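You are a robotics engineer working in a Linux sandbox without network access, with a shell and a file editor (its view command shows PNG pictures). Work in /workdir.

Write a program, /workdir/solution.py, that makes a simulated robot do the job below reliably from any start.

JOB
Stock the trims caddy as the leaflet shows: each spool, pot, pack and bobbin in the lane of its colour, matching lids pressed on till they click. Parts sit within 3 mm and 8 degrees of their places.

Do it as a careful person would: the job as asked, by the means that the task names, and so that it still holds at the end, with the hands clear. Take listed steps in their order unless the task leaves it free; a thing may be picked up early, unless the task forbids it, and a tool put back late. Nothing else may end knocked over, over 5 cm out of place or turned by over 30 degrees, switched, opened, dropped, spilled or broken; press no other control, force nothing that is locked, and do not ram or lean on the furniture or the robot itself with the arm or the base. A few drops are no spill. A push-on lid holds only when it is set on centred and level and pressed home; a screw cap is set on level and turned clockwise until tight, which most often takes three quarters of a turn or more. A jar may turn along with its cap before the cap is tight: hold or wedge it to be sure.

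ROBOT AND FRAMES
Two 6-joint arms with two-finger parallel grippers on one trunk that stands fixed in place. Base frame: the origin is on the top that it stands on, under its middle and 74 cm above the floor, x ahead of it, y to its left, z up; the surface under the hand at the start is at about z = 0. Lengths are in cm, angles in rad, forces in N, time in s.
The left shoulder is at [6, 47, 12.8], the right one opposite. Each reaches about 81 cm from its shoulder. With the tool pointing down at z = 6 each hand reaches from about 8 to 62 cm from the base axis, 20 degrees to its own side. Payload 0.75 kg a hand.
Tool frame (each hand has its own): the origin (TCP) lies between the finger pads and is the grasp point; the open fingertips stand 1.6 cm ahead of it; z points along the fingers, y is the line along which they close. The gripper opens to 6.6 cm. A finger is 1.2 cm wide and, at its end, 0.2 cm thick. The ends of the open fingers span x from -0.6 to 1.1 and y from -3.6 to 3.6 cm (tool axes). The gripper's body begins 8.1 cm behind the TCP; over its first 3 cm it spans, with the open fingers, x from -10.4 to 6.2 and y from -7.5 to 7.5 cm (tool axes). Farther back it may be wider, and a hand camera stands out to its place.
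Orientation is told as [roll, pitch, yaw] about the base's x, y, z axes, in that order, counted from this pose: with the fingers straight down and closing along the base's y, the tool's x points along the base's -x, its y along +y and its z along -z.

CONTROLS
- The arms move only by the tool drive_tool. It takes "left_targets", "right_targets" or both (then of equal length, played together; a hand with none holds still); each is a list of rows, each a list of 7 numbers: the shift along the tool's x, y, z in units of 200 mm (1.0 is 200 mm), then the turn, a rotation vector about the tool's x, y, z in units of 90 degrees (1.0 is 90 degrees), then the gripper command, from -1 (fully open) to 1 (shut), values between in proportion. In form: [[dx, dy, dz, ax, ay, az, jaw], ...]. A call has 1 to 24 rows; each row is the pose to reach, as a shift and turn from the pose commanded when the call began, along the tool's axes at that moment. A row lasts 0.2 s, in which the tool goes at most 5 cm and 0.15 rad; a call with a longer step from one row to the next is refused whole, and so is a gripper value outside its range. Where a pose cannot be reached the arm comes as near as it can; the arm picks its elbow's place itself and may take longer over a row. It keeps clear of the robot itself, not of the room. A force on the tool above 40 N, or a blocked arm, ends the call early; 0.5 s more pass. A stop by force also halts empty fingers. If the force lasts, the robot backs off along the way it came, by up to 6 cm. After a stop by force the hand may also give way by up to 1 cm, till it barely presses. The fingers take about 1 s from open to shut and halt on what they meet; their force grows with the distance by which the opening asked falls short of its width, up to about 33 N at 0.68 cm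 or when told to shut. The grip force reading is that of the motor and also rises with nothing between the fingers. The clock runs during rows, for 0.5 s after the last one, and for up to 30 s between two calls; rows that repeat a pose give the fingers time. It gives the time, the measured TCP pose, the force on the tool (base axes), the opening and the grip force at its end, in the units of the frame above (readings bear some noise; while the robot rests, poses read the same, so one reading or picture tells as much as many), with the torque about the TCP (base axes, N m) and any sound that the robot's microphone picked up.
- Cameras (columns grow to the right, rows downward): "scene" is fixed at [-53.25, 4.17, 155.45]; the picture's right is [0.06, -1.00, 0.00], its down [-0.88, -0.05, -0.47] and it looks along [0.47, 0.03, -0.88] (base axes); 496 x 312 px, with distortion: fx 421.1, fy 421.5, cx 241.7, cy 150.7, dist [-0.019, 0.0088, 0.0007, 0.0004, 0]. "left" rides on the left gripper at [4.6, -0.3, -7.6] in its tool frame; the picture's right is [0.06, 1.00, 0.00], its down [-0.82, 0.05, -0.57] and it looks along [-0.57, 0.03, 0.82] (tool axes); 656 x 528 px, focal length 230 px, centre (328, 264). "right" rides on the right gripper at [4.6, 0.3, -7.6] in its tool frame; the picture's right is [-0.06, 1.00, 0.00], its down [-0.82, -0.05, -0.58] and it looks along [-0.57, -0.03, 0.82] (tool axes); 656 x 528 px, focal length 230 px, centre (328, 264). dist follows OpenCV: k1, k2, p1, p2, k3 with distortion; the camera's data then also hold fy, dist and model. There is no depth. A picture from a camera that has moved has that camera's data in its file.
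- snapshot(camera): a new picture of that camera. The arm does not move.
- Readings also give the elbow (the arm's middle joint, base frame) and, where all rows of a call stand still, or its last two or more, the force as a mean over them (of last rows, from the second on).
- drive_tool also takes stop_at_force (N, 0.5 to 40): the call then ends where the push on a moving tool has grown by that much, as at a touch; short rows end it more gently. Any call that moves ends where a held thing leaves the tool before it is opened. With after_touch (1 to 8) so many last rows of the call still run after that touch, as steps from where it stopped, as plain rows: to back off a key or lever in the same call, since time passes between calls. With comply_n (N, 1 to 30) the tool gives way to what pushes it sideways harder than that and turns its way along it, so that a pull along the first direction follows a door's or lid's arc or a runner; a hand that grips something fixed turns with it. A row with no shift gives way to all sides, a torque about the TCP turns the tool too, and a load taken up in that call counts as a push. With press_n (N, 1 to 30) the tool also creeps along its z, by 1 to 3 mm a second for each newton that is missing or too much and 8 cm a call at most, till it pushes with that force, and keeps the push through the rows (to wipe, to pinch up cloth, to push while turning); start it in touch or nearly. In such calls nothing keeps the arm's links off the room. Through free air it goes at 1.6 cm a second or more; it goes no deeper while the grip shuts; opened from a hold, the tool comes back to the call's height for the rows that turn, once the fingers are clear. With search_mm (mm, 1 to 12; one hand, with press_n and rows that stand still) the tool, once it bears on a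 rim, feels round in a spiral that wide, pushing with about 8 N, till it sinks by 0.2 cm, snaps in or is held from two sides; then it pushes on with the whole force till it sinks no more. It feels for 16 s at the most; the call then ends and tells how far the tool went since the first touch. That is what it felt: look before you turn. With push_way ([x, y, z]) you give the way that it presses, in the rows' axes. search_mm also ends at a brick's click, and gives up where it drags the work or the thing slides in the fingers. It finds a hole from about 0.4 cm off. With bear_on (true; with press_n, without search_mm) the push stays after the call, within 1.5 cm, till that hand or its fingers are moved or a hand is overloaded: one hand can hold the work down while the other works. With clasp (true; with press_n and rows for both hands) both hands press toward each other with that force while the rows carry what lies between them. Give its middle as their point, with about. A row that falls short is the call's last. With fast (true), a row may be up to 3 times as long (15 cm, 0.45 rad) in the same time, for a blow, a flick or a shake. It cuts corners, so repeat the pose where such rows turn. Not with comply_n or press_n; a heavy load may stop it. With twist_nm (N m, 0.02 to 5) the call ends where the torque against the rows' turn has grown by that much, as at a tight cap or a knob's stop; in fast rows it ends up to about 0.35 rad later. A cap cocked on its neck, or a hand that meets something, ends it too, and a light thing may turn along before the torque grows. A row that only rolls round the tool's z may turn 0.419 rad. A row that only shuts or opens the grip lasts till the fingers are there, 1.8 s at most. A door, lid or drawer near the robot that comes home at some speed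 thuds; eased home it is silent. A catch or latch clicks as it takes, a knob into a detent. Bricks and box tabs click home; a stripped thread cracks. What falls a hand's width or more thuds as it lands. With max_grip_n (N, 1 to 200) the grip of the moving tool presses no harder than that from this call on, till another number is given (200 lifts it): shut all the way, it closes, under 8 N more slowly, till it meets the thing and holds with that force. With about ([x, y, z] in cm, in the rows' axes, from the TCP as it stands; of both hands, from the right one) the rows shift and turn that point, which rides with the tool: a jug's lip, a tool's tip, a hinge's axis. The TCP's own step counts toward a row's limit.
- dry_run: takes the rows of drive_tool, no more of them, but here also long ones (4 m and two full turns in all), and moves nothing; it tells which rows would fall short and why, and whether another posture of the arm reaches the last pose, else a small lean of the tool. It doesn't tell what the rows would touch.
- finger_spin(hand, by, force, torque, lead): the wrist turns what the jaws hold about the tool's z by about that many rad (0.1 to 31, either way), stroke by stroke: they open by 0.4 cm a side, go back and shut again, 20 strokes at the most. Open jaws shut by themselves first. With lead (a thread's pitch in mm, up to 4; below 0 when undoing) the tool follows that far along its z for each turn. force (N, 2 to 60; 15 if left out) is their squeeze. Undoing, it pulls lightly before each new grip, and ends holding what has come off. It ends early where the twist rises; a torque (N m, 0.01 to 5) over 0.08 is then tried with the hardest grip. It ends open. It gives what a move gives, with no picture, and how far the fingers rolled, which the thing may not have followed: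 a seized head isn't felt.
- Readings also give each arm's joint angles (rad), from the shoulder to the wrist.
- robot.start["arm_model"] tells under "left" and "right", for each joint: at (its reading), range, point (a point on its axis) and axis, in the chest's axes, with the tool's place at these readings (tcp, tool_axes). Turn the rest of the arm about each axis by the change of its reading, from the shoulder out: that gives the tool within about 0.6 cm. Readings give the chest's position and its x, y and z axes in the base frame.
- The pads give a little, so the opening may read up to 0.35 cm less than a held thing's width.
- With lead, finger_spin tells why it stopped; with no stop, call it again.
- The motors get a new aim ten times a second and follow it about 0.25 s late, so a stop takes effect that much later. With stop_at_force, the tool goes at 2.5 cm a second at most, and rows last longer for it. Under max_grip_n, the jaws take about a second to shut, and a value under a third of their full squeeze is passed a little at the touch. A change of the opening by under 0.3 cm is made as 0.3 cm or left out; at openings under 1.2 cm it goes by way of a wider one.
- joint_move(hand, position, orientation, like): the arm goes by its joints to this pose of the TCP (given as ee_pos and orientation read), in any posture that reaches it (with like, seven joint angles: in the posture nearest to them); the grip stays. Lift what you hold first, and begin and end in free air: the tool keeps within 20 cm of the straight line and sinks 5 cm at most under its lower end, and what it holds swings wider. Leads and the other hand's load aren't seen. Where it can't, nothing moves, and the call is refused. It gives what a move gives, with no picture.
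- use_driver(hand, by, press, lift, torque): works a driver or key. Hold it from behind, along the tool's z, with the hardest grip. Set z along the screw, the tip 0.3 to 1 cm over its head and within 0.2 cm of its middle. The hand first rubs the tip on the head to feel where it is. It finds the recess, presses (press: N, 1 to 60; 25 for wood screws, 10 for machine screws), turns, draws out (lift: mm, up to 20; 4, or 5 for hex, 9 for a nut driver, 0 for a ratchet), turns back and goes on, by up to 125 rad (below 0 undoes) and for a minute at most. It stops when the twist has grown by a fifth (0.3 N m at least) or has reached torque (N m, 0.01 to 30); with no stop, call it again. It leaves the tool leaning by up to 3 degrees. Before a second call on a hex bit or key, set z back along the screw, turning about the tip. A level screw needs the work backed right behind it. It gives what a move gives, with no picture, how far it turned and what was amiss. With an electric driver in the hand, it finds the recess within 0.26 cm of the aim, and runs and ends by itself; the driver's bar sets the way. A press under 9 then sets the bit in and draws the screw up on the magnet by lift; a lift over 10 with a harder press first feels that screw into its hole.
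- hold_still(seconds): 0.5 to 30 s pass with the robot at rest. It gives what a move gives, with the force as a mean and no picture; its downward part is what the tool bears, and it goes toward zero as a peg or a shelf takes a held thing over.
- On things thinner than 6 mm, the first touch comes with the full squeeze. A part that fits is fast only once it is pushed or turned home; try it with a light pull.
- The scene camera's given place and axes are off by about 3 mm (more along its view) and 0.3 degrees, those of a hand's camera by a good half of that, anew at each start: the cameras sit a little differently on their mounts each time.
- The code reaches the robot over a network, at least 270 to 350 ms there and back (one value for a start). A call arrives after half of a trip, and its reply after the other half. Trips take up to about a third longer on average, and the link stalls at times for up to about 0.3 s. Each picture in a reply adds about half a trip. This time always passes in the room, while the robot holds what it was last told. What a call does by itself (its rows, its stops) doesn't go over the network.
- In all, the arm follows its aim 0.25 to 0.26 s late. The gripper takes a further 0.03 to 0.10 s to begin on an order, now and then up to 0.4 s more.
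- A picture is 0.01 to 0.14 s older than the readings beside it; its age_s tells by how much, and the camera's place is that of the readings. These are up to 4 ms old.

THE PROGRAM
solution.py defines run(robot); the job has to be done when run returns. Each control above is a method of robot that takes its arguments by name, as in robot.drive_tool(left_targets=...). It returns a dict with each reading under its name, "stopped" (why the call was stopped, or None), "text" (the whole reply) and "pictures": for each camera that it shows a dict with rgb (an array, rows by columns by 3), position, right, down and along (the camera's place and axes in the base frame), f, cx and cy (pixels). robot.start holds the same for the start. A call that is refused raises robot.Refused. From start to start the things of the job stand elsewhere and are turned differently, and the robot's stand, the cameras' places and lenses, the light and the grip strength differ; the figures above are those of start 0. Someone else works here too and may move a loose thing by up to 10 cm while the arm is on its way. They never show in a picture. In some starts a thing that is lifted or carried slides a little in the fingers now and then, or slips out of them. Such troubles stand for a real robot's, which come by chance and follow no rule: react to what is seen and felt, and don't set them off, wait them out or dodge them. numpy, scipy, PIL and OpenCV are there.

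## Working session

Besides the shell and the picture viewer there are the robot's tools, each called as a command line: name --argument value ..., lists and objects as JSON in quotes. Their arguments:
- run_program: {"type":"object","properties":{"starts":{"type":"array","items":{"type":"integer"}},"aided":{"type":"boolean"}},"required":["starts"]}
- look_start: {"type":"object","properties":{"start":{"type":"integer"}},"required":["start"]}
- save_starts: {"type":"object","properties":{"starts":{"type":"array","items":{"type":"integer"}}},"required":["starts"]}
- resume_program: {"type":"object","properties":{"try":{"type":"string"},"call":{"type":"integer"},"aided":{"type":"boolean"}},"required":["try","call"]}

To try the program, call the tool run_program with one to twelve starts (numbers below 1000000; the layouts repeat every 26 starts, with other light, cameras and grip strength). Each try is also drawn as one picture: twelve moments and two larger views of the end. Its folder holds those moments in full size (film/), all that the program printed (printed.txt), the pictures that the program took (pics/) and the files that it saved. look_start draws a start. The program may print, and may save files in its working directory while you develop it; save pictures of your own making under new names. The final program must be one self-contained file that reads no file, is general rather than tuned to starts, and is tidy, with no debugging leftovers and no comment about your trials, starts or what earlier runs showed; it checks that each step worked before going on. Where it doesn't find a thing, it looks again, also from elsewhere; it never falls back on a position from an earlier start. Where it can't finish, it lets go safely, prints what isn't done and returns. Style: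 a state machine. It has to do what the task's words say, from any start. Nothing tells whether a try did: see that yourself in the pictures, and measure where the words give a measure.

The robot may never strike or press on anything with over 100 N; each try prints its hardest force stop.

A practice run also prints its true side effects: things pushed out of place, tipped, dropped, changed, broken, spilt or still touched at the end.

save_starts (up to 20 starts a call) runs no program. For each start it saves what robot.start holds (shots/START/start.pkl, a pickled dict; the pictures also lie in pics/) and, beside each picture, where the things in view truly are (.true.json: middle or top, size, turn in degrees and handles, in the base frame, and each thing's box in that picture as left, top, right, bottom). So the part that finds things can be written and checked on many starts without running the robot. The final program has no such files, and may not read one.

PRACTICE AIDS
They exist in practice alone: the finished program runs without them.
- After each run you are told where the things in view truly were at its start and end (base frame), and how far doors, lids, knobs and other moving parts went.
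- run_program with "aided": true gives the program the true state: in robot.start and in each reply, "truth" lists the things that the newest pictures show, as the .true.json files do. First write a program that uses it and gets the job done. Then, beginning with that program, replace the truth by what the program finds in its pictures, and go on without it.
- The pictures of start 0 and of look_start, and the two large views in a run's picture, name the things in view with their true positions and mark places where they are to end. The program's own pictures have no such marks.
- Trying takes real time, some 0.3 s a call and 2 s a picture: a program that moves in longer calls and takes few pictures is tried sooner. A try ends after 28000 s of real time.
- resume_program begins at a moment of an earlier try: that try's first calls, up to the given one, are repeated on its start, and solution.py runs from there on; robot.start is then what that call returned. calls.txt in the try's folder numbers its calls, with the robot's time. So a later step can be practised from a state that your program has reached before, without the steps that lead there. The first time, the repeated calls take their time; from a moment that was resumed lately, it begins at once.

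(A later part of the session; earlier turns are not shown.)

run_program --starts '[52,53,55,56,59,61,63,65,67,69,72,73]' --aided true

```text
start 52: the program ran to its end; ended at 1077 s after 543 calls; force stops 0; side effects: none; picture: runs/023_start52/film.png
truly, at the start (base frame, cm): trims caddy middle [25.2, 10.7, 2.9], turned -3.0 degrees; black trims spool middle [42.2, 37.6, 3.7], turned 85.0 degrees; black ring pot middle [41.6, -27.8, 2.5], turned 97.0 degrees; black hook tape pack middle [18.3, 29.8, 2.9], turned 25.0 degrees; black plastic bobbin middle [6.4, -22.8, 0.5], turned -129.0 degrees; pink trims spool middle [32.6, 29.6, 3.7], turned 175.0 degrees; pink ring pot middle [39.2, -8.0, 2.1], turned -69.0 degrees; pink hook tape pack middle [23.7, 49.9, 2.9], turned 160.0 degrees; pink plastic bobbin middle [45.0, -18.7, 0.9], turned 78.0 degrees; white trims spool middle [34.9, 48.8, 3.7], turned 110.0 degrees; white ring pot middle [39.0, -20.2, 2.5], turned 88.0 degrees; white hook tape pack middle [18.8, 40.7, 2.9], turned -140.0 degrees; white plastic bobbin middle [20.1, -28.7, 1.3], turned 114.0 degrees; black pot lid middle [30.5, -20.0, 1.3], turned 88.0 degrees; pink pot lid middle [26.9, -27.8, 1.3], turned 102.0 degrees; white pot lid middle [30.7, -12.8, 1.3], turned 88.0 degrees
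truly, at the end (base frame, cm): trims caddy middle [25.2, 10.7, 2.9], turned -3.0 degrees; black trims spool middle [17.3, 18.6, 4.7], turned 47.0 degrees; black ring pot middle [17.0, 12.0, 3.5], turned 142.0 degrees; black hook tape pack middle [16.7, 6.5, 3.9], turned -3.0 degrees; black plastic bobbin middle [16.6, 2.7, 2.3], turned -136.0 degrees; pink trims spool middle [25.6, 18.1, 4.7], turned 153.0 degrees; pink ring pot middle [25.1, 11.5, 3.5], turned -84.0 degrees; pink hook tape pack middle [24.9, 6.0, 3.9], turned 177.0 degrees; pink plastic bobbin middle [24.7, 2.3, 2.3], turned 144.0 degrees; white trims spool middle [33.8, 17.7, 4.7], turned 57.0 degrees; white ring pot middle [33.3, 11.1, 3.5], turned 115.0 degrees; white hook tape pack middle [33.2, 5.7, 3.9], turned 177.0 degrees; white plastic bobbin middle [33.0, 1.9, 2.3], turned -7.0 degrees; black pot lid middle [17.0, 12.0, 4.9], turned 120.0 degrees; pink pot lid middle [25.1, 11.5, 4.9], turned 96.0 degrees; white pot lid middle [33.3, 11.1, 4.9], turned 113.0 degrees
The caddy is stocked.

start 53: the program ran to its end; ended at 1150 s after 570 calls; force stops 0; side effects: none; picture: runs/023_start53/film.png
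truly, at the start (base frame, cm): trims caddy middle [27.6, 5.3, 2.9], turned -167.0 degrees; black trims spool middle [37.6, 21.9, 2.9], turned 151.0 degrees; black ring pot middle [48.1, -34.9, 2.2], turned -179.0 degrees; black hook tape pack middle [37.1, 43.7, 2.9], turned -131.0 degrees; black plastic bobbin middle [27.0, -20.2, 1.3], turned -66.0 degrees; pink trims spool middle [44.7, 33.7, 3.7], turned -101.0 degrees; pink ring pot middle [43.0, -11.0, 2.2], turned 95.0 degrees; pink hook tape pack middle [31.7, 31.5, 2.9], turned -103.0 degrees; pink plastic bobbin middle [30.3, -15.4, 1.3], turned -46.0 degrees; white trims spool middle [17.3, 20.9, 1.7], turned -14.0 degrees; white ring pot middle [42.8, -26.4, 2.5], turned 68.0 degrees; white hook tape pack middle [28.4, 40.1, 2.9], turned -145.0 degrees; black pot lid middle [23.9, -14.1, 1.3], turned 34.0 degrees; pink pot lid middle [33.6, -30.5, 1.3], turned 104.0 degrees; white pot lid middle [41.3, -18.2, 1.3], turned 151.0 degrees; pot board middle [35.5, -23.0, 0.4], turned -90.0 degrees
truly, at the end (base frame, cm): trims caddy middle [27.7, 5.4, 2.9], turned -167.0 degrees; black trims spool middle [37.3, -0.1, 4.7], turned 124.0 degrees; black ring pot middle [35.8, 6.4, 3.5], turned -76.0 degrees; black hook tape pack middle [34.6, 11.7, 3.9], turned -167.0 degrees; black plastic bobbin middle [33.8, 15.3, 2.3], turned -12.0 degrees; pink trims spool middle [29.3, -2.0, 4.7], turned -148.0 degrees; pink ring pot middle [27.8, 4.6, 3.5], turned 99.0 degrees; pink hook tape pack middle [26.6, 9.8, 3.9], turned -167.0 degrees; pink plastic bobbin middle [25.8, 13.5, 2.3], turned 14.0 degrees; white trims spool middle [21.3, -3.8, 4.7], turned -117.0 degrees; white ring pot middle [19.8, 2.7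, 3.5], turned 109.0 degrees; white hook tape pack middle [18.7, 8.0, 3.9], turned -167.0 degrees; white plastic bobbin middle [17.8, 11.8, 2.3], turned -143.0 degrees; black pot lid middle [35.8, 6.4, 4.9], turned 62.0 degrees; pink pot lid middle [27.8, 4.6, 4.9], turned 133.0 degrees; white pot lid middle [19.8, 2.7, 4.9], turned -169.0 degrees
The caddy is stocked.

start 55: the program ran to its end; ended at 1045 s after 528 calls; force stops 0; side effects: none; picture: runs/023_start55/film.png
truly, at the start (base frame, cm): trims caddy middle [32.2, -1.8, 2.9], turned -91.0 degrees; black trims spool middle [47.7, 34.6, 3.7], turned -171.0 degrees; black ring pot middle [45.1, -37.6, 2.5], turned -155.0 degrees; black hook tape pack middle [33.9, 43.4, 0.8], turned -178.0 degrees; black plastic bobbin middle [21.2, -27.2, 1.0], turned 57.0 degrees; pink trims spool middle [24.1, 15.5, 2.9], turned -101.0 degrees; pink ring pot middle [44.0, -20.8, 2.5], turned 90.0 degrees; pink hook tape pack middle [32.2, 25.2, 2.9], turned 161.0 degrees; pink plastic bobbin middle [21.6, -21.4, 1.2], turned -175.0 degrees; white trims spool middle [40.4, 15.3, 1.7], turned 159.0 degrees; white ring pot middle [28.4, -18.8, 2.5], turned 41.0 degrees; white hook tape pack middle [24.4, 35.4, 2.9], turned 176.0 degrees; white plastic bobbin middle [22.0, -41.0, 0.5], turned -165.0 degrees; black pot lid middle [43.3, -30.8, 1.3], turned -148.0 degrees; pink pot lid middle [33.1, -27.7, 1.3], turned 175.0 degrees; white pot lid middle [35.5, -20.8, 1.3], turned 90.0 degrees
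truly, at the end (base frame, cm): trims caddy middle [32.2, -1.8, 2.9], turned -91.0 degrees; black trims spool middle [39.9, 6.3, 4.7], turned 157.0 degrees; black ring pot middle [33.2, 6.4, 3.5], turned -112.0 degrees; black hook tape pack middle [27.8, 6.4, 3.9], turned 89.0 degrees; black plastic bobbin middle [24.0, 6.5, 2.3], turned -142.0 degrees; pink trims spool middle [39.7, -1.9, 4.7], turned -93.0 degrees; pink ring pot middle [33.1, -1.8, 3.5], turned 107.0 degrees; pink hook tape pack middle [27.7, -1.6, 3.9], turned 89.0 degrees; pink plastic bobbin middle [23.8, -1.7, 2.3], turned 12.0 degrees; white trims spool middle [39.6, -10.2, 4.7], turned 125.0 degrees; white ring pot middle [32.9, -9.9, 3.5], turned 45.0 degrees; white hook tape pack middle [27.4, -9.9, 3.9], turned -91.0 degrees; white plastic bobbin middle [23.6, -9.9, 2.3], turned 140.0 degrees; black pot lid middle [33.2, 6.4, 5.1], turned -108.0 degrees; pink pot lid middle [33.1, -1.8, 4.9], turned -170.0 degrees; white pot lid middle [32.9, -9.9, 4.9], turned 98.0 degrees
black bobbin: stopped in row 1 (right hand): the held thing left the tool
The caddy is stocked.

start 56: the program ran to its end; ended at 983 s after 499 calls; force stops 0; side effects: none; picture: runs/023_start56/film.png
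truly, at the start (base frame, cm): trims caddy middle [31.8, -0.8, 2.9], turned -92.0 degrees; black trims spool middle [33.5, 18.9, 3.7], turned -125.0 degrees; black ring pot middle [50.4, -44.4, 2.1], turned -11.0 degrees; black hook tape pack middle [48.6, 11.8, 2.6], turned -66.0 degrees; black plastic bobbin middle [22.2, -39.7, 1.3], turned 9.0 degrees; pink trims spool middle [47.4, 31.2, 3.7], turned -98.0 degrees; pink ring pot middle [44.5, -19.1, 1.7], turned 114.0 degrees; pink hook tape pack middle [25.8, 22.1, 2.9], turned 106.0 degrees; pink plastic bobbin middle [26.7, -22.5, 1.3], turned 167.0 degrees; white trims spool middle [53.3, 20.8, 1.7], turned 84.0 degrees; white ring pot middle [50.4, -33.9, 2.1], turned 112.0 degrees; white hook tape pack middle [32.7, 34.3, 2.9], turned -111.0 degrees; white plastic bobbin middle [30.0, -34.1, 1.3], turned 135.0 degrees; black pot lid middle [36.5, -35.6, 1.3], turned -149.0 degrees; pink pot lid middle [37.1, -43.9, 1.3], turned -105.0 degrees; white pot lid middle [32.0, -23.5, 1.3], turned 171.0 degrees
truly, at the end (base frame, cm): trims caddy middle [31.8, -0.8, 2.9], turned -92.0 degrees; black trims spool middle [39.6, 7.0, 4.7], turned -132.0 degrees; black ring pot middle [32.9, 7.3, 3.5], turned 50.0 degrees; black hook tape pack middle [27.5, 7.5, 3.9], turned -92.0 degrees; black plastic bobbin middle [23.7, 7.7, 2.3], turned 175.0 degrees; pink trims spool middle [39.3, -1.1, 4.7], turned -119.0 degrees; pink ring pot middle [32.6, -0.8, 3.5], turned 133.0 degrees; pink hook tape pack middle [27.2, -0.7, 3.9], turned 87.0 degrees; pink plastic bobbin middle [23.4, -0.5, 2.3], turned 151.0 degrees; white trims spool middle [39.0, -9.2, 4.7], turned -102.0 degrees; white ring pot middle [32.4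, -9.0, 3.5], turned 162.0 degrees; white hook tape pack middle [26.9, -8.9, 3.9], turned -92.0 degrees; white plastic bobbin middle [23.1, -8.8, 2.3], turned 131.0 degrees; black pot lid middle [32.9, 7.3, 4.9], turned -73.0 degrees; pink pot lid middle [32.6, -0.8, 5.1], turned -53.0 degrees; white pot lid middle [32.4, -9.0, 4.9], turned -174.0 degrees
white bobbin: stopped in row 5 (right hand): the held thing left the tool
The caddy is stocked.

start 59: the program ran to its end; ended at 1133 s after 587 calls; force stops 0; side effects: none; picture: runs/023_start59/film.png
truly, at the start (base frame, cm): trims caddy middle [34.7, 9.4, 2.9], turned -91.0 degrees; black trims spool middle [41.2, 45.5, 3.7], turned -115.0 degrees; black ring pot middle [48.4, -24.7, 2.5], turned 82.0 degrees; black hook tape pack middle [43.7, 26.2, 2.1], turned -1.0 degrees; black plastic bobbin middle [24.8, -29.7, 1.0], turned -77.0 degrees; pink trims spool middle [36.9, 26.1, 2.9], turned -53.0 degrees; pink ring pot middle [44.5, -7.9, 2.5], turned 27.0 degrees; pink hook tape pack middle [27.3, 35.7, 2.9], turned -9.0 degrees; pink plastic bobbin middle [26.9, -7.7, 1.3], turned -75.0 degrees; white trims spool middle [53.8, 44.9, 1.7], turned -93.0 degrees; white ring pot middle [37.4, -25.5, 2.5], turned 110.0 degrees; white hook tape pack middle [27.0, 48.2, 2.9], turned 67.0 degrees; white plastic bobbin middle [12.3, -18.7, 0.5], turned -60.0 degrees; black pot lid middle [34.4, -18.6, 1.3], turned 11.0 degrees; pink pot lid middle [21.6, -15.7, 1.2], turned -80.0 degrees; white pot lid middle [37.3, -8.3, 1.3], turned -91.0 degrees
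truly, at the end (base frame, cm): trims caddy middle [34.6, 9.3, 2.9], turned -91.0 degrees; black trims spool middle [42.3, 17.3, 4.7], turned -146.0 degrees; black ring pot middle [35.5, 17.4, 3.5], turned 157.0 degrees; black hook tape pack middle [30.3, 17.7, 3.9], turned -91.0 degrees; black plastic bobbin middle [26.4, 17.7, 2.3], turned 149.0 degrees; pink trims spool middle [42.2, 9.1, 4.7], turned -64.0 degrees; pink ring pot middle [35.4, 9.2, 3.5], turned 43.0 degrees; pink hook tape pack middle [30.0, 9.4, 3.9], turned -91.0 degrees; pink plastic bobbin middle [26.3, 9.5, 2.3], turned -23.0 degrees; white trims spool middle [42.0, 0.9, 4.7], turned -136.0 degrees; white hook tape pack middle [30.0, 1.1, 3.9], turned 89.0 degrees; white plastic bobbin middle [26.1, 1.2, 2.3], turned -130.0 degrees; black pot lid middle [35.5, 17.4, 4.9], turned 65.0 degrees; pink pot lid middle [35.4, 9.2, 4.9], turned -174.0 degrees; white pot lid middle [35.3, 1.1, 4.9], turned -94.0 degrees; spool board middle [35.5, 39.5, 0.4], turned -90.0 degrees
The caddy is stocked.

start 61: the program ran to its end; ended at 1117 s after 560 calls; force stops 0; side effects: none; picture: runs/023_start61/film.png
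truly, at the start (base frame, cm): trims caddy middle [33.2, 0.1, 2.9], turned -92.0 degrees; black trims spool middle [53.4, 27.6, 1.7], turned -93.0 degrees; black hook tape pack middle [35.7, 31.2, 2.9], turned -72.0 degrees; black plastic bobbin middle [18.2, -29.8, 0.5], turned 96.0 degrees; pink trims spool middle [31.5, 14.5, 2.8], turned -174.0 degrees; pink ring pot middle [42.6, -17.4, 2.5], turned 173.0 degrees; pink hook tape pack middle [24.8, 28.4, 2.9], turned 174.0 degrees; pink plastic bobbin middle [23.9, -22.5, 1.3], turned 154.0 degrees; white trims spool middle [25.3, 21.4, 3.7], turned -48.0 degrees; white ring pot middle [47.0, -25.2, 2.5], turned -18.0 degrees; white hook tape pack middle [33.6, 43.5, 1.4], turned 143.0 degrees; white plastic bobbin middle [23.3, -36.6, 1.3], turned 141.0 degrees; black pot lid middle [36.3, -28.0, 1.3], turned 89.0 degrees; pink pot lid middle [36.1, -35.2, 1.3], turned 89.0 degrees; white pot lid middle [36.4, -20.8, 1.3], turned 89.0 degrees; pot board middle [36.3, -28.0, 0.4], turned -91.0 degrees
truly, at the end (base frame, cm): trims caddy middle [33.2, 0.1, 2.9], turned -92.0 degrees; black trims spool middle [40.9, 8.1, 4.7], turned -26.0 degrees; black ring pot middle [34.2, 8.2, 3.5], turned -155.0 degrees; black hook tape pack middle [28.9, 8.4, 3.9], turned -92.0 degrees; black plastic bobbin middle [25.1, 8.6, 2.3], turned -111.0 degrees; pink trims spool middle [40.7, 0.0, 4.7], turned 108.0 degrees; pink ring pot middle [34.0, 0.1, 3.5], turned -170.0 degrees; pink hook tape pack middle [28.6, 0.2, 3.9], turned 87.0 degrees; pink plastic bobbin middle [24.8, 0.4, 2.3], turned 110.0 degrees; white trims spool middle [40.5, -8.3, 4.7], turned -23.0 degrees; white ring pot middle [33.8, -8.0, 3.5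], turned 2.0 degrees; white plastic bobbin middle [24.6, -7.8, 2.3], turned 128.0 degrees; black pot lid middle [34.2, 8.2, 5.1], turned 97.0 degrees; pink pot lid middle [34.0, 0.1, 4.9], turned 129.0 degrees; white pot lid middle [33.8, -8.0, 4.9], turned 107.0 degrees; pink sleep shorts middle [34.0, 55.4, 2.9], its own corners (two of the hem, then the upper outer ends) [[37.9, 60.7, 0.1], [26.9, 58.8, 0.1], [25.2, 60.4, 2.9], [38.1, 65.1, 0.7]], the middle of its top edge [25.4, 55.6, 4.5], 21% lying open
black bobbin: the fingers did not close on it
white pack: there is no clear path
white pack: there is no clear path
white pack: there is no clear path
white pack: there is no clear path
white pack: there is no clear path
white pack: there is no clear path
white pack: there is no clear path
white pack: there is no clear path
white pack: there is no clear path
Not done: white pack

start 63: the program ran to its end; ended at 946 s after 481 calls; force stops 0; side effects: none; picture: runs/023_start63/film.png
truly, at the start (base frame, cm): trims caddy middle [32.0, -0.5, 2.9], turned -90.0 degrees; black trims spool middle [38.6, 31.0, 3.7], turned -157.0 degrees; black ring pot middle [29.8, -17.9, 2.5], turned 162.0 degrees; black hook tape pack middle [43.3, 17.1, 2.6], turned 70.0 degrees; black plastic bobbin middle [22.9, -38.3, 1.3], turned 87.0 degrees; pink trims spool middle [24.6, 14.8, 2.6], turned 10.0 degrees; pink ring pot middle [44.0, -20.8, 2.5], turned 90.0 degrees; pink hook tape pack middle [26.3, 28.8, 2.9], turned 161.0 degrees; pink plastic bobbin middle [21.3, -22.4, 1.0], turned 55.0 degrees; white trims spool middle [36.0, 23.1, 3.7], turned 9.0 degrees; white ring pot middle [44.0, -28.0, 2.5], turned 90.0 degrees; white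 hook tape pack middle [27.8, 39.6, 2.9], turned 7.0 degrees; white plastic bobbin middle [24.2, -29.2, 1.3], turned 35.0 degrees; black pot lid middle [32.4, -27.2, 1.3], turned -11.0 degrees; pink pot lid middle [35.5, -35.2, 1.3], turned 90.0 degrees; white pot lid middle [37.3, -17.9, 1.3], turned -115.0 degrees
truly, at the end (base frame, cm): trims caddy middle [32.0, -0.6, 2.9], turned -90.0 degrees; black trims spool middle [39.4, 7.6, 4.7], turned -175.0 degrees; black ring pot middle [32.7, 7.6, 3.5], turned 175.0 degrees; black hook tape pack middle [27.3, 7.5, 3.9], turned 91.0 degrees; black plastic bobbin middle [23.5, 7.6, 2.3], turned -126.0 degrees; pink trims spool middle [39.5, -0.5, 4.7], turned -137.0 degrees; pink ring pot middle [32.8, -0.5, 3.5], turned 111.0 degrees; pink hook tape pack middle [27.4, -0.6, 3.9], turned 90.0 degrees; pink plastic bobbin middle [23.6, -0.7, 2.3], turned -112.0 degrees; white trims spool middle [39.6, -8.7, 4.7], turned -50.0 degrees; white ring pot middle [32.9, -8.7, 3.5], turned 115.0 degrees; white hook tape pack middle [27.5, -8.7, 3.9], turned -90.0 degrees; white plastic bobbin middle [23.7, -8.8, 2.3], turned 6.0 degrees; black pot lid middle [32.7, 7.6, 4.9], turned 43.0 degrees; pink pot lid middle [32.8, -0.5, 4.9], turned 124.0 degrees; white pot lid middle [32.9, -8.7, 4.9], turned -113.0 degrees
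The caddy is stocked.

start 65: the program ran to its end; ended at 951 s after 478 calls; force stops 0; side effects: none; picture: runs/023_start65/film.png
truly, at the start (base frame, cm): trims caddy middle [24.7, 0.2, 2.9], turned -159.0 degrees; black trims spool middle [34.3, 34.6, 3.7], turned 43.0 degrees; black ring pot middle [49.4, -32.1, 2.2], turned -70.0 degrees; black hook tape pack middle [47.7, 29.9, 2.9], turned 66.0 degrees; black plastic bobbin middle [23.9, -38.1, 1.3], turned 48.0 degrees; pink trims spool middle [43.6, 19.5, 3.7], turned -84.0 degrees; pink ring pot middle [42.6, -20.2, 2.5], turned 93.0 degrees; pink hook tape pack middle [31.2, 27.6, 2.9], turned -11.0 degrees; pink plastic bobbin middle [21.6, -24.3, 1.3], turned 170.0 degrees; white trims spool middle [48.0, 36.4, 3.7], turned -114.0 degrees; white ring pot middle [39.9, -27.0, 2.5], turned 3.0 degrees; white hook tape pack middle [28.3, 36.4, 2.9], turned -85.0 degrees; white plastic bobbin middle [17.3, -36.3, 0.5], turned 105.0 degrees; black pot lid middle [33.6, -28.8, 1.3], turned 47.0 degrees; pink pot lid middle [39.2, -38.3, 1.3], turned -98.0 degrees; white pot lid middle [33.1, -21.4, 1.3], turned -19.0 degrees
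truly, at the end (base frame, cm): trims caddy middle [24.7, 0.2, 2.9], turned -159.0 degrees; black trims spool middle [35.0, -3.9, 4.7], turned 17.0 degrees; black ring pot middle [32.7, 2.4, 3.5], turned -15.0 degrees; black hook tape pack middle [30.8, 7.4, 3.9], turned 21.0 degrees; black plastic bobbin middle [29.5, 10.9, 2.3], turned -44.0 degrees; pink trims spool middle [27.3, -6.9, 4.7], turned -108.0 degrees; pink ring pot middle [25.0, -0.4, 3.5], turned 126.0 degrees; pink hook tape pack middle [23.1, 4.5, 3.9], turned 21.0 degrees; pink plastic bobbin middle [21.8, 8.1, 2.3], turned -154.0 degrees; white trims spool middle [19.7, -9.6, 4.7], turned 174.0 degrees; white hook tape pack middle [15.5, 1.6, 3.9], turned -159.0 degrees; white plastic bobbin middle [14.1, 5.2, 2.3], turned 160.0 degrees; black pot lid middle [32.7, 2.4, 4.9], turned 81.0 degrees; pink pot lid middle [25.0, -0.4, 4.9], turned -35.0 degrees; white pot lid middle [17.4, -3.4, 4.9], turned 20.0 degrees; pink sleep shorts middle [33.9, 56.0, 3.2], its own corners (two of the hem, then the upper outer ends) [[37.9, 60.9, 0.1], [26.9, 58.9, 0.1], [25.2, 61.2, 2.5], [38.2, 65.2, 0.5]], the middle of its top edge [25.4, 56.9, 4.5], 19% lying open
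The caddy is stocked.

start 67: the program ran to its end; ended at 1015 s after 509 calls; force stops 0; side effects: none; picture: runs/023_start67/film.png
truly, at the start (base frame, cm): trims caddy middle [31.8, -0.3, 2.9], turned -87.0 degrees; black trims spool middle [36.7, 27.2, 3.7], turned 38.0 degrees; black ring pot middle [37.7, -39.5, 2.5], turned 104.0 degrees; black hook tape pack middle [34.8, 16.0, 2.1], turned 158.0 degrees; black plastic bobbin middle [21.0, -37.9, 1.3], turned 116.0 degrees; pink trims spool middle [46.9, 27.3, 3.7], turned -146.0 degrees; pink ring pot middle [43.2, -22.3, 2.5], turned 83.0 degrees; pink hook tape pack middle [29.3, 44.0, 1.0], turned -21.0 degrees; pink plastic bobbin middle [29.5, -18.2, 1.3], turned -114.0 degrees; white trims spool middle [38.5, 37.7, 3.7], turned -125.0 degrees; white ring pot middle [20.4, -17.4, 2.1], turned -87.0 degrees; white hook tape pack middle [27.6, 32.0, 2.9], turned 23.0 degrees; white plastic bobbin middle [25.7, -32.1, 1.3], turned -105.0 degrees; black pot lid middle [47.4, -36.7, 1.1], turned 161.0 degrees; pink pot lid middle [33.6, -27.1, 1.3], turned -81.0 degrees; white pot lid middle [36.6, -20.9, 1.3], turned 159.0 degrees
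truly, at the end (base frame, cm): trims caddy middle [31.8, -0.4, 2.9], turned -87.0 degrees; black trims spool middle [38.9, 8.2, 4.7], turned 29.0 degrees; black ring pot middle [32.1, 7.8, 3.5], turned -177.0 degrees; black hook tape pack middle [26.7, 7.5, 3.9], turned 93.0 degrees; black plastic bobbin middle [23.0, 7.4, 2.3], turned -69.0 degrees; pink trims spool middle [39.3, 0.0, 4.7], turned -178.0 degrees; pink ring pot middle [32.6, -0.4, 3.5], turned 122.0 degrees; pink hook tape pack middle [27.2, -0.6, 3.9], turned -87.0 degrees; pink plastic bobbin middle [23.4, -0.8, 2.3], turned -138.0 degrees; white trims spool middle [39.7, -8.1, 4.7], turned 160.0 degrees; white ring pot middle [33.1, -8.4, 3.5], turned -137.0 degrees; white hook tape pack middle [27.7, -8.9, 3.9], turned -87.0 degrees; white plastic bobbin middle [23.9, -9.0, 2.3], turned -116.0 degrees; black pot lid middle [32.1, 7.8, 4.9], turned -152.0 degrees; pink pot lid middle [32.6, -0.4, 4.9], turned -52.0 degrees; white pot lid middle [33.1, -8.4, 4.9], turned 172.0 degrees
The caddy is stocked.

start 69: the program ran to its end; ended at 1199 s after 616 calls; force stops 0; side effects: none; picture: runs/023_start69/film.png
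truly, at the start (base frame, cm): trims caddy middle [29.2, 1.8, 2.9], turned 149.0 degrees; black trims spool middle [53.3, 28.1, 1.7], turned -93.0 degrees; black ring pot middle [50.5, -28.2, 2.1], turned -175.0 degrees; black hook tape pack middle [44.4, 44.9, 0.8], turned 21.0 degrees; black plastic bobbin middle [22.2, -31.2, 1.3], turned 6.0 degrees; pink trims spool middle [26.8, 20.8, 3.7], turned 177.0 degrees; pink ring pot middle [44.0, -20.8, 2.5], turned 90.0 degrees; pink hook tape pack middle [30.7, 43.4, 0.8], turned 8.0 degrees; pink plastic bobbin middle [48.6, -19.1, 1.3], turned 98.0 degrees; white trims spool middle [40.6, 27.7, 3.7], turned 180.0 degrees; white ring pot middle [45.3, -40.4, 2.1], turned 116.0 degrees; white hook tape pack middle [24.7, 42.0, 2.6], turned 91.0 degrees; white plastic bobbin middle [24.7, -37.8, 1.3], turned -31.0 degrees; black pot lid middle [27.9, -20.3, 1.3], turned -116.0 degrees; pink pot lid middle [33.4, -35.4, 1.3], turned 63.0 degrees; white pot lid middle [34.9, -17.8, 1.3], turned -108.0 degrees
truly, at the end (base frame, cm): trims caddy middle [29.2, 1.8, 2.9], turned 149.0 degrees; black trims spool middle [32.4, -8.8, 4.7], turned 54.0 degrees; black ring pot middle [35.8, -3.2, 3.5], turned -112.0 degrees; black hook tape pack middle [38.7, 1.5, 3.9], turned 149.0 degrees; black plastic bobbin middle [40.6, 4.8, 2.3], turned 98.0 degrees; pink trims spool middle [25.4, -4.7, 4.7], turned 157.0 degrees; pink ring pot middle [28.8, 1.0, 3.5], turned 115.0 degrees; pink hook tape pack middle [31.6, 5.8, 3.9], turned -31.0 degrees; pink plastic bobbin middle [33.6, 9.0, 2.3], turned 131.0 degrees; white trims spool middle [18.3, -0.5, 4.7], turned 140.0 degrees; white ring pot middle [21.9, 5.3, 3.5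], turned -157.0 degrees; white hook tape pack middle [24.6, 10.0, 3.9], turned -31.0 degrees; black pot lid middle [35.8, -3.2, 4.9], turned -112.0 degrees; pink pot lid middle [28.8, 1.0, 4.9], turned 95.0 degrees; white pot lid middle [21.9, 5.3, 5.1], turned -79.0 degrees; pink sleep shorts middle [33.9, 56.0, 3.2], its own corners (two of the hem, then the upper outer ends) [[37.9, 60.9, 0.1], [26.9, 58.9, 0.1], [25.2, 61.1, 2.5], [38.2, 65.2, 0.5]], the middle of its top edge [25.4, 56.8, 4.5], 20% lying open
pink pot: it is not where it was
The caddy is stocked.

start 72: the program ran to its end; ended at 1014 s after 531 calls; force stops 0; side effects: none; picture: runs/023_start72/film.png
truly, at the start (base frame, cm): trims caddy middle [33.5, -0.3, 2.9], turned -87.0 degrees; black trims spool middle [33.0, 16.4, 3.7], turned 176.0 degrees; black ring pot middle [44.4, -33.9, 2.5], turned -173.0 degrees; black hook tape pack middle [49.5, 34.8, 2.1], turned -86.0 degrees; pink trims spool middle [40.3, 33.4, 3.7], turned 46.0 degrees; pink ring pot middle [44.0, -20.8, 2.5], turned 90.0 degrees; pink hook tape pack middle [31.1, 26.9, 2.9], turned -110.0 degrees; white trims spool middle [47.4, 27.0, 3.7], turned -103.0 degrees; white ring pot middle [44.0, -28.0, 2.5], turned 90.0 degrees; white hook tape pack middle [24.5, 40.6, 0.8], turned 36.0 degrees; black pot lid middle [35.5, -28.0, 1.3], turned 90.0 degrees; pink pot lid middle [33.5, -37.3, 1.3], turned -70.0 degrees; white pot lid middle [36.6, -20.2, 1.3], turned 58.0 degrees; pot board middle [35.5, -28.0, 0.4], turned -90.0 degrees; spool board middle [35.4, 26.9, 0.4], turned -85.0 degrees; trims caddy leaflet middle [61.5, -0.5, 13.3], turned -90.0 degrees
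truly, at the end (base frame, cm): trims caddy middle [33.4, -0.4, 2.9], turned -86.0 degrees; black trims spool middle [40.5, 8.2, 4.7], turned 175.0 degrees; black ring pot middle [33.7, 7.7, 3.5], turned -150.0 degrees; black hook tape pack middle [28.4, 7.4, 3.9], turned -86.0 degrees; black plastic bobbin middle [24.5, 7.2, 2.3], turned 42.0 degrees; pink trims spool middle [40.9, 0.1, 4.7], turned 12.0 degrees; pink ring pot middle [34.3, -0.3, 3.5], turned 112.0 degrees; pink hook tape pack middle [28.9, -0.8, 3.9], turned -86.0 degrees; pink plastic bobbin middle [25.0, -1.0, 2.3], turned -39.0 degrees; white trims spool middle [41.4, -8.2, 4.7], turned -161.0 degrees; white ring pot middle [34.8, -8.5, 3.5], turned 122.0 degrees; white hook tape pack middle [29.4, -9.0, 3.9], turned -86.0 degrees; white plastic bobbin middle [25.6, -9.1, 2.3], turned 123.0 degrees; black pot lid middle [33.7, 7.7, 4.9], turned 152.0 degrees; pink pot lid middle [34.3, -0.3, 4.9], turned -33.0 degrees; white pot lid middle [34.8, -8.5, 4.9], turned 77.0 degrees
The caddy is stocked.

start 73: the program ran to its end; ended at 1248 s after 615 calls; force stops 0; side effects: none; picture: runs/023_start73/film.png
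truly, at the start (base frame, cm): trims caddy middle [27.6, 0.6, 2.9], turned 3.0 degrees; black ring pot middle [47.7, -33.7, 2.5], turned -173.0 degrees; black hook tape pack middle [42.8, 43.7, 2.1], turned -154.0 degrees; black plastic bobbin middle [23.3, -36.4, 1.3], turned -49.0 degrees; pink trims spool middle [42.7, 19.8, 3.7], turned 173.0 degrees; pink ring pot middle [38.7, -17.7, 2.5], turned -88.0 degrees; pink hook tape pack middle [28.1, 43.7, 1.1], turned -24.0 degrees; pink plastic bobbin middle [24.7, -16.0, 0.9], turned 159.0 degrees; white trims spool middle [29.5, 16.2, 2.9], turned -137.0 degrees; white ring pot middle [44.0, -28.0, 2.5], turned 90.0 degrees; white hook tape pack middle [25.6, 27.7, 2.9], turned -173.0 degrees; white plastic bobbin middle [26.2, -26.1, 1.3], turned -33.0 degrees; black pot lid middle [33.7, -28.6, 1.3], turned -145.0 degrees; pink pot lid middle [34.9, -38.1, 1.3], turned 120.0 degrees; white pot lid middle [32.2, -18.6, 1.3], turned 105.0 degrees; pot board middle [35.5, -28.0, 0.4], turned -90.0 degrees
truly, at the end (base frame, cm): trims caddy middle [27.6, 0.6, 2.9], turned 3.0 degrees; black trims spool middle [19.1, 7.7, 4.7], turned -25.0 degrees; black ring pot middle [19.3, 1.0, 3.5], turned -106.0 degrees; black hook tape pack middle [19.7, -4.4, 3.9], turned -177.0 degrees; black plastic bobbin middle [19.9, -8.1, 2.3], turned 12.0 degrees; pink trims spool middle [27.2, 8.1, 4.7], turned 156.0 degrees; pink ring pot middle [27.6, 1.5, 3.5], turned -61.0 degrees; pink hook tape pack middle [27.8, -4.0, 3.9], turned -177.0 degrees; pink plastic bobbin middle [28.1, -7.7, 2.3], turned 141.0 degrees; white trims spool middle [35.4, 8.5, 4.7], turned -145.0 degrees; white ring pot middle [35.8, 1.9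, 3.5], turned 131.0 degrees; white hook tape pack middle [36.1, -3.5, 3.9], turned -177.0 degrees; white plastic bobbin middle [36.3, -7.3, 2.3], turned -1.0 degrees; black pot lid middle [19.3, 1.0, 4.9], turned -164.0 degrees; pink pot lid middle [27.6, 1.5, 4.9], turned 164.0 degrees; white pot lid middle [35.8, 1.9, 4.9], turned 118.0 degrees
black lid: it lies the other way up
black lid: it does not show in its place
black lid: there is no clear path
The caddy is stocked.
```

```bash
cd /workdir; grep -n "white pack" runs/023_start61/trace.txt | head -20; grep -n -A8 "approach white pack" runs/023_start61/trace.txt | head -50; echo; grep -n -B12 -A3 ">>> black bobbin: the fingers" runs/023_start61/trace.txt
```

```text
63:   found white pack 0.79 [33.04 43.85  1.59] 84 true at [33.6, 43.5, 1.4]|84
426:[409 796s] approach white pack true at [33.6, 43.5, 1.4]|84
441:[427 833s] approach white pack true at [48.6, 45.3, 0.8]|90
443:>>> white pack: there is no clear path
446:[428 837s] approach white pack true at [48.6, 45.3, 0.8]|90
448:>>> white pack: there is no clear path
451:[428 837s] approach white pack true at [48.6, 45.3, 0.8]|90
453:>>> white pack: there is no clear path
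456:[428 837s] approach white pack true at [48.6, 45.3, 0.8]|90
458:>>> white pack: there is no clear path
461:[428 837s] approach white pack true at [48.6, 45.3, 0.8]|90
463:>>> white pack: there is no clear path
466:[428 837s] approach white pack true at [48.6, 45.3, 0.8]|90
468:>>> white pack: there is no clear path
471:[428 837s] approach white pack true at [48.6, 45.3, 0.8]|90
473:>>> white pack: there is no clear path
476:[428 837s] approach white pack true at [48.6, 45.3, 0.8]|90
478:>>> white pack: there is no clear path
481:[428 837s] approach white pack true at [48.6, 45.3, 0.8]|90
483:>>> white pack: there is no clear path
426:[409 796s] approach white pack true at [33.6, 43.5, 1.4]|84
427-   plan left cost 5.8 lean 16 grip [-0.   -1.12  1.72] 70 rest (array([42., 36.,  3.]), 0)
428-   Caddy #411 0.00/0 [0. 0. 0. 0. 0. 0.]
429-   track #411 0.93/110 [ 0.1 -0.5  0.3 -0.   0.2 -0.4]
430-   track #413 0.93/223 [-0.1 -0.4 -0.1  0.7 -0.  -0.3]
431-[413 806s] grasp  
432-      slide #415 z 2.77 [0.9 2.1 1.8] [-0.1  3.   8.5] gap 6.59
433-      slide #416 z 2.77 [1.2 1.8 1. ] [-0.9  3.5 12.6] gap 6.59
434-   held #420 0.73/89 [-0.3  0.6 -2.8 -9.1 -0.2  0.9] true at [33.2, 42.8, 6.7]|97
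--
441:[427 833s] approach white pack true at [48.6, 45.3, 0.8]|90
442-   plan left cost 3.7 lean 30 grip [-0.   -0.98  1.9 ] 60 rest (array([ 32., -22.,   3.]), 0)
443->>> white pack: there is no clear path
444-[427 833s] recover  
445-[428 837s] choose  true at [48.6, 45.3, 0.8]|90
446:[428 837s] approach white pack true at [48.6, 45.3, 0.8]|90
447-   plan left cost 3.7 lean 30 grip [-0.   -0.98  1.9 ] 60 rest (array([ 32., -22.,   3.]), 0)
448->>> white pack: there is no clear path
449-[428 837s] recover  
450-[428 837s] choose  true at [48.6, 45.3, 0.8]|90
451:[428 837s] approach white pack true at [48.6, 45.3, 0.8]|90
452-   plan left cost 3.7 lean 30 grip [-0.   -0.98  1.9 ] 60 rest (array([ 32., -22.,   3.]), 0)
453->>> white pack: there is no clear path
454-[428 837s] recover  
455-[428 837s] choose  true at [48.6, 45.3, 0.8]|90
456:[428 837s] approach white pack true at [48.6, 45.3, 0.8]|90
457-   plan left cost 3.7 lean 30 grip [-0.   -0.98  1.9 ] 60 rest (array([ 32., -22.,   3.]), 0)
458->>> white pack: there is no clear path
459-[428 837s] recover  
460-[428 837s] choose  true at [48.6, 45.3, 0.8]|90
461:[428 837s] approach white pack true at [48.6, 45.3, 0.8]|90
462-   plan left cost 3.7 lean 30 grip [-0.   -0.98  1.9 ] 60 rest (array([ 32., -22.,   3.]), 0)
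463->>> white pack: there is no clear path
464-[428 837s] recover  
465-[428 837s] choose  true at [48.6, 45.3, 0.8]|90
466:[428 837s] approach white pack true at [48.6, 45.3, 0.8]|90
467-   plan left cost 3.7 lean 30 grip [-0.   -0.98  1.9 ] 60 rest (array([ 32., -22.,   3.]), 0)
468->>> white pack: there is no clear path
469-[428 837s] recover  
470-[428 837s] choose  true at [48.6, 45.3, 0.8]|90
471:[428 837s] approach white pack true at [48.6, 45.3, 0.8]|90
472-   plan left cost 3.7 lean 30 grip [-0.   -0.98  1.9 ] 60 rest (array([ 32., -22.,   3.]), 0)
473->>> white pack: there is no clear path
474-[428 837s] recover  
475-[428 837s] choose  true at [48.6, 45.3, 0.8]|90
476:[428 837s] approach white pack true at [48.6, 45.3, 0.8]|90
477-   plan left cost 3.7 lean 30 grip [-0.   -0.98  1.9 ] 60 rest (array([ 32., -22.,   3.]), 0)
478->>> white pack: there is no clear path
479-[428 837s] recover  
480-[428 837s] choose  true at [48.6, 45.3, 0.8]|90

61-   found white spool 0.68 [25.07 21.61  3.77] 0 true at [25.3, 21.4, 3.7]|0
62-   found white lid 0.70 [ 36.82 -20.34   1.34] 1 true at [36.4, -20.8, 1.3]|0
63-   found white pack 0.79 [33.04 43.85  1.59] 84 true at [33.6, 43.5, 1.4]|84
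64-   found white bobbin 0.68 [ 24.   -36.33   1.36] 1 true at [23.3, -36.6, 1.3]|0
65-[67 142s] choose  
66-[67 142s] approach black bobbin true at [18.2, -29.8, 0.5]|0
67-   plan right cost 4.4 lean 10 grip [0.51 0.   1.33] 10 rest None
68-   Caddy #70 0.61/632 [ 0.4  0.2  1.   0.1  0.1 -0.1]
69-   track #70 0.92/68 [-0.6 -0.1  1.   0.1 -0.   0. ]
70-   track #72 0.43/151 [-0.1 -0.1  0.4  0.1  0.   0. ]
71-[72 181s] grasp  
72-      slide #74 z 2.08 [-0.6  0.5 -1.2] [0.8 0.1 1.2] gap 4.1
73:>>> black bobbin: the fingers did not close on it
74-[76 189s] recover  
75-[77 192s] choose  true at [19.5, -37.6, 0.5]|0
76-[77 192s] seek black bobbin true at [19.5, -37.6, 0.5]|0
```

```bash
cd /workdir && awk '/approach black lid/{f=1} f{print} /black lid: in place/{exit}' runs/023_start73/trace.txt | cut -c1-170 | head -170
```

```text
[235 483s] approach black lid true at [33.7, -28.6, 1.3]|0
   plan right cost 0.0 lean 0 grip [0.29 0.   1.4 ] 0 rest None
   Caddy #237 0.76/35 [ 0.  -0.6  0.2  0.   0.   0.1]
   track #237 0.82/143 [ 0.4 -0.2  0.7  0.  -0.4 -0. ]
   track #239 0.80/288 [-0.3  0.   0.3  0.1 -0.2 -0. ]
>>> black lid: it lies the other way up
[239 491s] recover  
[240 494s] choose  true at [33.7, -28.6, 1.3]|0
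[240 494s] approach black lid true at [33.7, -28.6, 1.3]|0
   plan right cost 4.5 lean 30 grip [-0.9   0.   -0.88] 150 rest (array([ 34., -28.,   3.]), 90)
   Caddy #242 0.67/13 [ 0.1 -0.3 -0.1  0.   0.  -0. ]
   track #242 0.43/174 [ 0.5 -0.3  0.9 -0.9 -1.3  0. ]
   track #244 0.43/346 [-0.5  0.4  0.9 -1.2 -1.5  0. ]
[244 501s] grasp  
      slide #246 z 2.16 [0.5 1.  2.3] [2.7 0.  8. ] gap 5.49
      slide #247 z 2.16 [0.5 1.  2.2] [ 2.7  3.4 11.8] gap 5.49
   held #251 0.33/138 [-0.3 -0.1  0.6  0.  -0.1 -0. ] true at [33.6, -28.8, 6.4]|1
[251 513s] carry  
   held #253 0.32/107 [-0. -0.  0.  0.  0. -0.] true at [34.4, -28.0, 7.0]|89
   Caddy #253 0.52/111 [-0.3  0.4  0.2 -0.  -0.1 -0. ]
[253 520s] set_down  
      slide #255 z 3.63 [0.7 0.  2.4] [-2.  -0.3  8.8] gap 3.96
[258 530s] choose  true at [34.1, -28.2, 2.9]|90
[258 530s] approach black lid true at [34.1, -28.2, 2.9]|90
   plan right cost 2.2 lean 60 grip [0.9  0.   1.08] 30 rest None
   Caddy #263 0.00/0 [0. 0. 0. 0. 0. 0.]
   track #263 0.75/144 [-1.3  2.9 -0.8  0.1 -1.2 -0. ]
   track #265 0.70/277 [-0.   0.  -0.2  0.3 -1.4 -0. ]
[265 547s] grasp  
      slide #267 z 3.84 [-0.8 -0.5  0.1] [0.8 1.9 1.7] gap 5.46
   held #271 0.78/98 [-0.6  0.   1.3 -0.1 -7.4  0. ] true at [34.1, -28.4, 8.3]|90
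[271 558s] carry  
   held #273 0.71/98 [-0.3 -0.2 -0.4  0.1 -0.1  0. ] true seat [ 0.  -0.3  7.2]|173
   Caddy #273 0.78/327 [-0.4 -0.3 -0.1 -0.2 -0.1 -0. ]
[273 564s] insert  
   held #275 0.75/88 [ 0.6  0.1  0.5 -0.2  3.6 -0. ] true seat [0.1 0.1 3. ]|173
   Caddy #275 0.74/269 [ 0.   0.4  0.2 -0.1 -0.   0.1]
      slide #276 z 8.13 [ 0.3  0.  -2.8] [ 5.3  8.4 -0.3] gap 3.96
      slide #277 z 7.48 [0.2 0.7 1.4] [ 4.8  8.1 -0.4] gap 3.96
      slide #278 z 6.83 [-1.3  0.1  1.4] [1.1 0.5 1.6] gap 3.96
      slide #279 z 6.03 [-0.9  0.7  6.6] [ 0.2 -1.6  8.6] gap 3.96
   held #282 0.66/88 [-0.1  0.  -0.3 -0.  -0.1 -0. ] true seat [0.  0.  2.8]|180
   Caddy #282 0.77/294 [ 0.3 -0.3  0.1 -0.2 -0.1 -0.1]
      slide #283 z 8.14 [0.8 0.3 0.3] [0.4 0.  0.8] gap 3.96
      slide #284 z 7.49 [0.3 0.6 0.7] [ 0.4 -0.3  1.2] gap 3.96
      slide #285 z 6.84 [-0.2 -0.1 -0.5] [-2.2 -2.  -0.2] gap 3.96
      slide #286 z 6.04 [-0.1  0.3  6.4] [ 2.9  0.1 13.5] gap 3.96
   held #289 0.70/99 [-2.2 -0.3 -5.  -0.2 -2.1  0. ] true seat [0.1 0.  2.9]|180
   Caddy #289 0.74/303 [-0.2  0.  -0.2 -0.1 -0.   0. ]
      slide #290 z 8.58 [-0.1 -0.3 -0.1] [-3.  -5.9 -0.9] gap 3.96
      slide #291 z 7.93 [-0.2  0.3  0.5] [-0.5  0.   1.4] gap 3.96
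      slide #292 z 7.28 [-0.3  0.1 -0.1] [-1.1 -0.2  2.1] gap 3.96
      slide #293 z 6.48 [0.1 0.4 2.4] [0.4 1.9 1.8] gap 3.96
      slide #294 z 6.16 [0.6 0.7 4.7] [ 3.1  1.2 13.4] gap 3.96
      PUSH (7, 13, 19) [ 3.1  1.2 13.4]
      push #295 [ 0.2  0.3 -0.2] [ 0.1  1.5 19.8] False
      push #296 [ 0.4  0.4 -0.4] [-1.8 -0.9 27.3] False
      push #297 [ 0.6  0.7 -3.6] [ 0.4  6.9 30.7] False
      push #298 [ 1.   0.1 -3.8] [2.5 3.9 6.2] False
[298 610s] release  true seat [0.4 0.1 0.8]|178
   Caddy #302 0.77/489 [-0.2  0.1 -0.2 -0.1 -0.1 -0.1]
   seated? black lid [302] False true seat [0.3 0.1 0.7]|180
   Caddy #304 0.83/505 [-0.2 -0.  -0.4 -0.2 -0.1 -0. ]
   Caddy #306 0.72/502 [ 0.2  0.7 -0.  -0.1 -0.  -0. ]
   Caddy #308 0.78/446 [-0.1  0.  -0.3 -0.1 -0.2 -0.1]
   Caddy #310 0.78/536 [-0.3 -0.5 -2.4 -0.4  0.1  0.2]
   seated? black lid [304, 306, 308, 310] False true seat [0.3 0.1 0.7]|180
>>> black lid: it does not show in its place
[310 632s] recover  
[310 632s] choose  true seat [0.3 0.1 0.7]|180
[310 632s] seek black lid true seat [0.3 0.1 0.7]|180
   Caddy #312 0.82/530 [ 0.1  0.1 -0.6 -0.2 -0.   0. ]
   Caddy #314 0.83/602 [ 0.2  0.1 -0.2 -0.1 -0.2 -0.1]
   Caddy #316 0.72/519 [-0.1  0.2 -0.4 -0.2  0.  -0.1]
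   Caddy #318 0.79/560 [ 0.7 -0.6 -0.1 -0.2 -0.1  0.2]
   Caddy #312 0.82/534 [-0.8  0.3 -0.6 -0.2 -0.1 -0. ]
   Caddy #314 0.83/594 [-0.6  0.4 -0.2 -0.1 -0.2 -0.1]
   Caddy #316 0.72/520 [-0.7  0.6 -0.4 -0.2  0.  -0.2]
   Caddy #318 0.78/563 [-0.   0.  -0.  -0.2 -0.1 -0. ]
   seated? black lid [312, 314, 316, 318] False true seat [0.3 0.1 0.7]|180
   Caddy #312 0.82/534 [-0.8  0.3 -0.6 -0.2 -0.1 -0. ]
   Caddy #314 0.83/594 [-0.6  0.4 -0.2 -0.1 -0.2 -0.1]
   Caddy #316 0.72/520 [-0.7  0.6 -0.4 -0.2  0.  -0.2]
   Caddy #318 0.78/563 [-0.   0.  -0.  -0.2 -0.1 -0. ]
   rummage 4 (array([19.7,  1. ,  5.7]), 179) true seat [0.3 0.1 0.7]|180
[318 650s] choose  true seat [0.3 0.1 0.7]|180
[318 650s] approach black lid true seat [0.3 0.1 0.7]|180
   plan right cost 1.4 lean 45 grip [ 0.33  0.   -0.64] 135 rest (array([ 26., -24.,   3.]), 90)
>>> black lid: there is no clear path
[318 650s] recover  
[318 650s] choose  true seat [0.3 0.1 0.7]|180
[318 650s] approach pink lid true at [34.9, -38.1, 1.3]|0
   plan right cost 0.0 lean 0 grip [0.29 0.   1.4 ] 0 rest None
   Caddy #320 0.00/0 [0. 0. 0. 0. 0. 0.]
   track #320 0.69/144 [-0.   0.9  0.8 -0.2  0.  -0.1]
   track #322 0.68/288 [-0.2 -0.3  0.6 -0.6  0.1 -0. ]
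[322 674s] grasp  
      slide #324 z 2.80 [0.2 0.3 0.5] [1.8 0.4 2.4] gap 5.46
   held #328 0.66/99 [-0.  -0.2  0.4  0.   0.1  0. ] true at [34.8, -38.2, 6.8]|1
[328 684s] carry  
   held #330 0.55/101 [-0.4  0.  -1.7 -0.1  0.2 -0. ] true seat [-0.1 -0.1  7.1]|0
   Caddy #330 0.79/487 [-0.9  0.2 -0.3 -0.2 -0.1 -0.1]
[330 690s] insert  
   held #332 0.55/101 [ 0.1 -0.1 -0.4 -0.2 -0.   0. ] true seat [0.1 0.2 3.2]|1
   Caddy #332 0.78/437 [ 0.4  0.2  0.2 -0.2 -0.1 -0. ]
      slide #333 z 8.87 [ 0.6 -0.5 -1.5] [0.7 0.4 1.1] gap 3.93
      slide #334 z 8.22 [0.8 0.3 1. ] [0.5 2.3 2.5] gap 3.93
      slide #335 z 7.57 [-0.7 -2.1 -3.6] [-3.7 -6.2 -0.3] gap 3.93
      slide #336 z 6.77 [0.7 0.9 4. ] [1.2 1.7 7.1] gap 3.93
   held #339 0.54/101 [-0.  -0.  -0.  -0.1  0.2  0. ] true seat [ 0.1 -0.   3. ]|1
   Caddy #339 0.77/436 [-0.3  0.4  0.  -0.1 -0.1 -0. ]
      slide #340 z 8.86 [ 1.1 -0.1  2. ] [-0.2 -1.4  1.5] gap 3.93
      slide #341 z 8.21 [-0.3  0.9  1.7] [0.4 1.6 1.9] gap 3.93
      slide #342 z 7.56 [-0.6  0.   0.5] [0.6 2.  2.5] gap 3.93
      slide #343 z 6.76 [ 0.5  0.2 -1.4] [2.1 5.  6.5] gap 3.93
      slide #344 z 6.44 [0.3 0.5 1.8] [ 1.7  3.8 10.1] gap 3.93
      PUSH (7, 13, 19) [ 1.7  3.8 10.1]
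      push #345 [-0.1  0.  -0.2] [ 0.6  2.4 14.2] False
   #346 drive_tool None snap
      push #346 [-0.1 -0.5 -1.2] [ 0.4  1.  18.3] True
      push #347 [-0.1 -0.7 -0.9] [0.7 2.5 6.5] True
[347 721s] release  true seat [ 0.1 -0.   0. ]|1
   Caddy #351 0.79/499 [-0.  -0.5 -0.3 -0.2 -0.1  0. ]
   seated? pink lid [351] True true seat [0.  0.1 0. ]|0
>>> pink lid: in place
[351 727s] choose  true seat [0.  0.1 0. ]|0
[351 727s] approach white lid true at [32.2, -18.6, 1.3]|0
   plan right cost 0.2 lean 10 grip [0.06 0.   1.43] 10 rest None
   Caddy #353 0.75/260 [ 0.3 -0.   0.4  0.1 -0.  -0. ]
   track #353 0.79/150 [ 0.   0.2  0.6  0.  -0.   0. ]
   track #355 0.77/285 [ 0.  -0.1 -0.   0.   0.2 -0. ]
[355 734s] grasp  
      slide #357 z 2.80 [-0.4 -0.1  0.4] [0.4 1.  2.9] gap 5.49
   held #361 0.56/86 [-0.1 -0.2  0.3 -0.2  0.5 -0. ] true at [32.1, -18.6, 6.8]|0
[361 744s] carry  
   held #363 0.49/86 [-0.   0.  -0.   0.1  0.2 -0. ] true seat [ 0.  -0.1  7.6]|1
   Caddy #363 0.79/317 [-0.5 -0.6 -0.4 -0.1 -0.1 -0. ]
[363 748s] insert  
   held #365 0.57/86 [-0.   0.   0.1 -0.  -0.  -0. ] true seat [0.1 0.2 3.1]|0
   Caddy #365 0.77/260 [ 0.5  0.6  1.3  0.1 -0.1  0. ]
      slide #366 z 8.80 [0.4 1.  0. ] [1.3 0.7 2.2] gap 3.93
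      slide #367 z 8.15 [-0.9 -0.1 -1.8] [ 3.1  4.1 -0.3] gap 3.93
      slide #368 z 7.50 [ 0.3 -0.6 -5.5] [-0.7 -2.8  1.1] gap 3.93
      slide #369 z 6.70 [-0.4  0.7  1.4] [0.5 0.8 2.6] gap 3.93
      slide #370 z 6.38 [0.1 0.5 0.4] [ 2.2  2.5 10.5] gap 3.93
      PUSH (7, 13, 19) [ 2.2  2.5 10.5]
      push #371 [ 0.2 -0.2 -0.1] [ 2.9  4.4 15.2] False
      push #372 [-0.  -0.6 -0.1] [-1.  -0.2 18.3] False
   #373 drive_tool None snap
      push #373 [-0.1 -1.1 -1.4] [-1.4  0.1 22.3] True
      push #374 [-0.1 -1.3 -1. ] [-1.2 -1.1  8.1] True
[374 769s] release  true seat [0.1 0.1 0. ]|0
   Caddy #378 0.77/357 [-0.3 -0.1 -0.4 -0.1 -0.   0. ]
   seated? white lid [378] True true seat [0.1 0.1 0. ]|0
>>> white lid: in place
[378 776s] choose  true seat [0.1 0.1 0. ]|0
[378 776s] approach black lid true seat [0.4 0.1 0.7]|180
   plan right cost 1.9 lean 45 grip [ 0.33  0.   -0.64] 135 rest (array([ 26., -22.,   3.]), 90)
   Caddy #380 0.77/275 [-0.8 -0.8 -0.1 -0.2 -0.   0. ]
   track #380 0.63/64 [ 0.   0.1  0.8 -0.1 -0.2 -0.1]
   track #382 0.67/105 [0.1 1.2 0.1 0.4 0.  0. ]
[382 787s] grasp  
      slide #384 z 6.21 [ 0.4 -2.1 -0.8] [ 5.2  6.7 -0.8] gap 5.49
      slide #385 z 6.21 [0.1 1.7 1.4] [-3.5 -6.6  0.1] gap 5.49
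      slide #386 z 6.21 [-0.3 -0.9 -1.3] [-0.3  0.7  0.1] gap 5.49
   held #390 0.69/63 [ 2.6 -0.1 -0.4  0.2 -1.1 -0. ] true seat [ 0.4 -0.2  6.3]|180
[390 801s] carry  
   held #393 0.54/119 [ 0.6  0.1 -1.8  0.1 -1.7  0. ] true at [26.6, -21.8, 6.9]|92
   Caddy #393 0.70/359 [ 0.2  0.6  0.4  0.1 -0.   0.1]
[393 810s] set_down  
```

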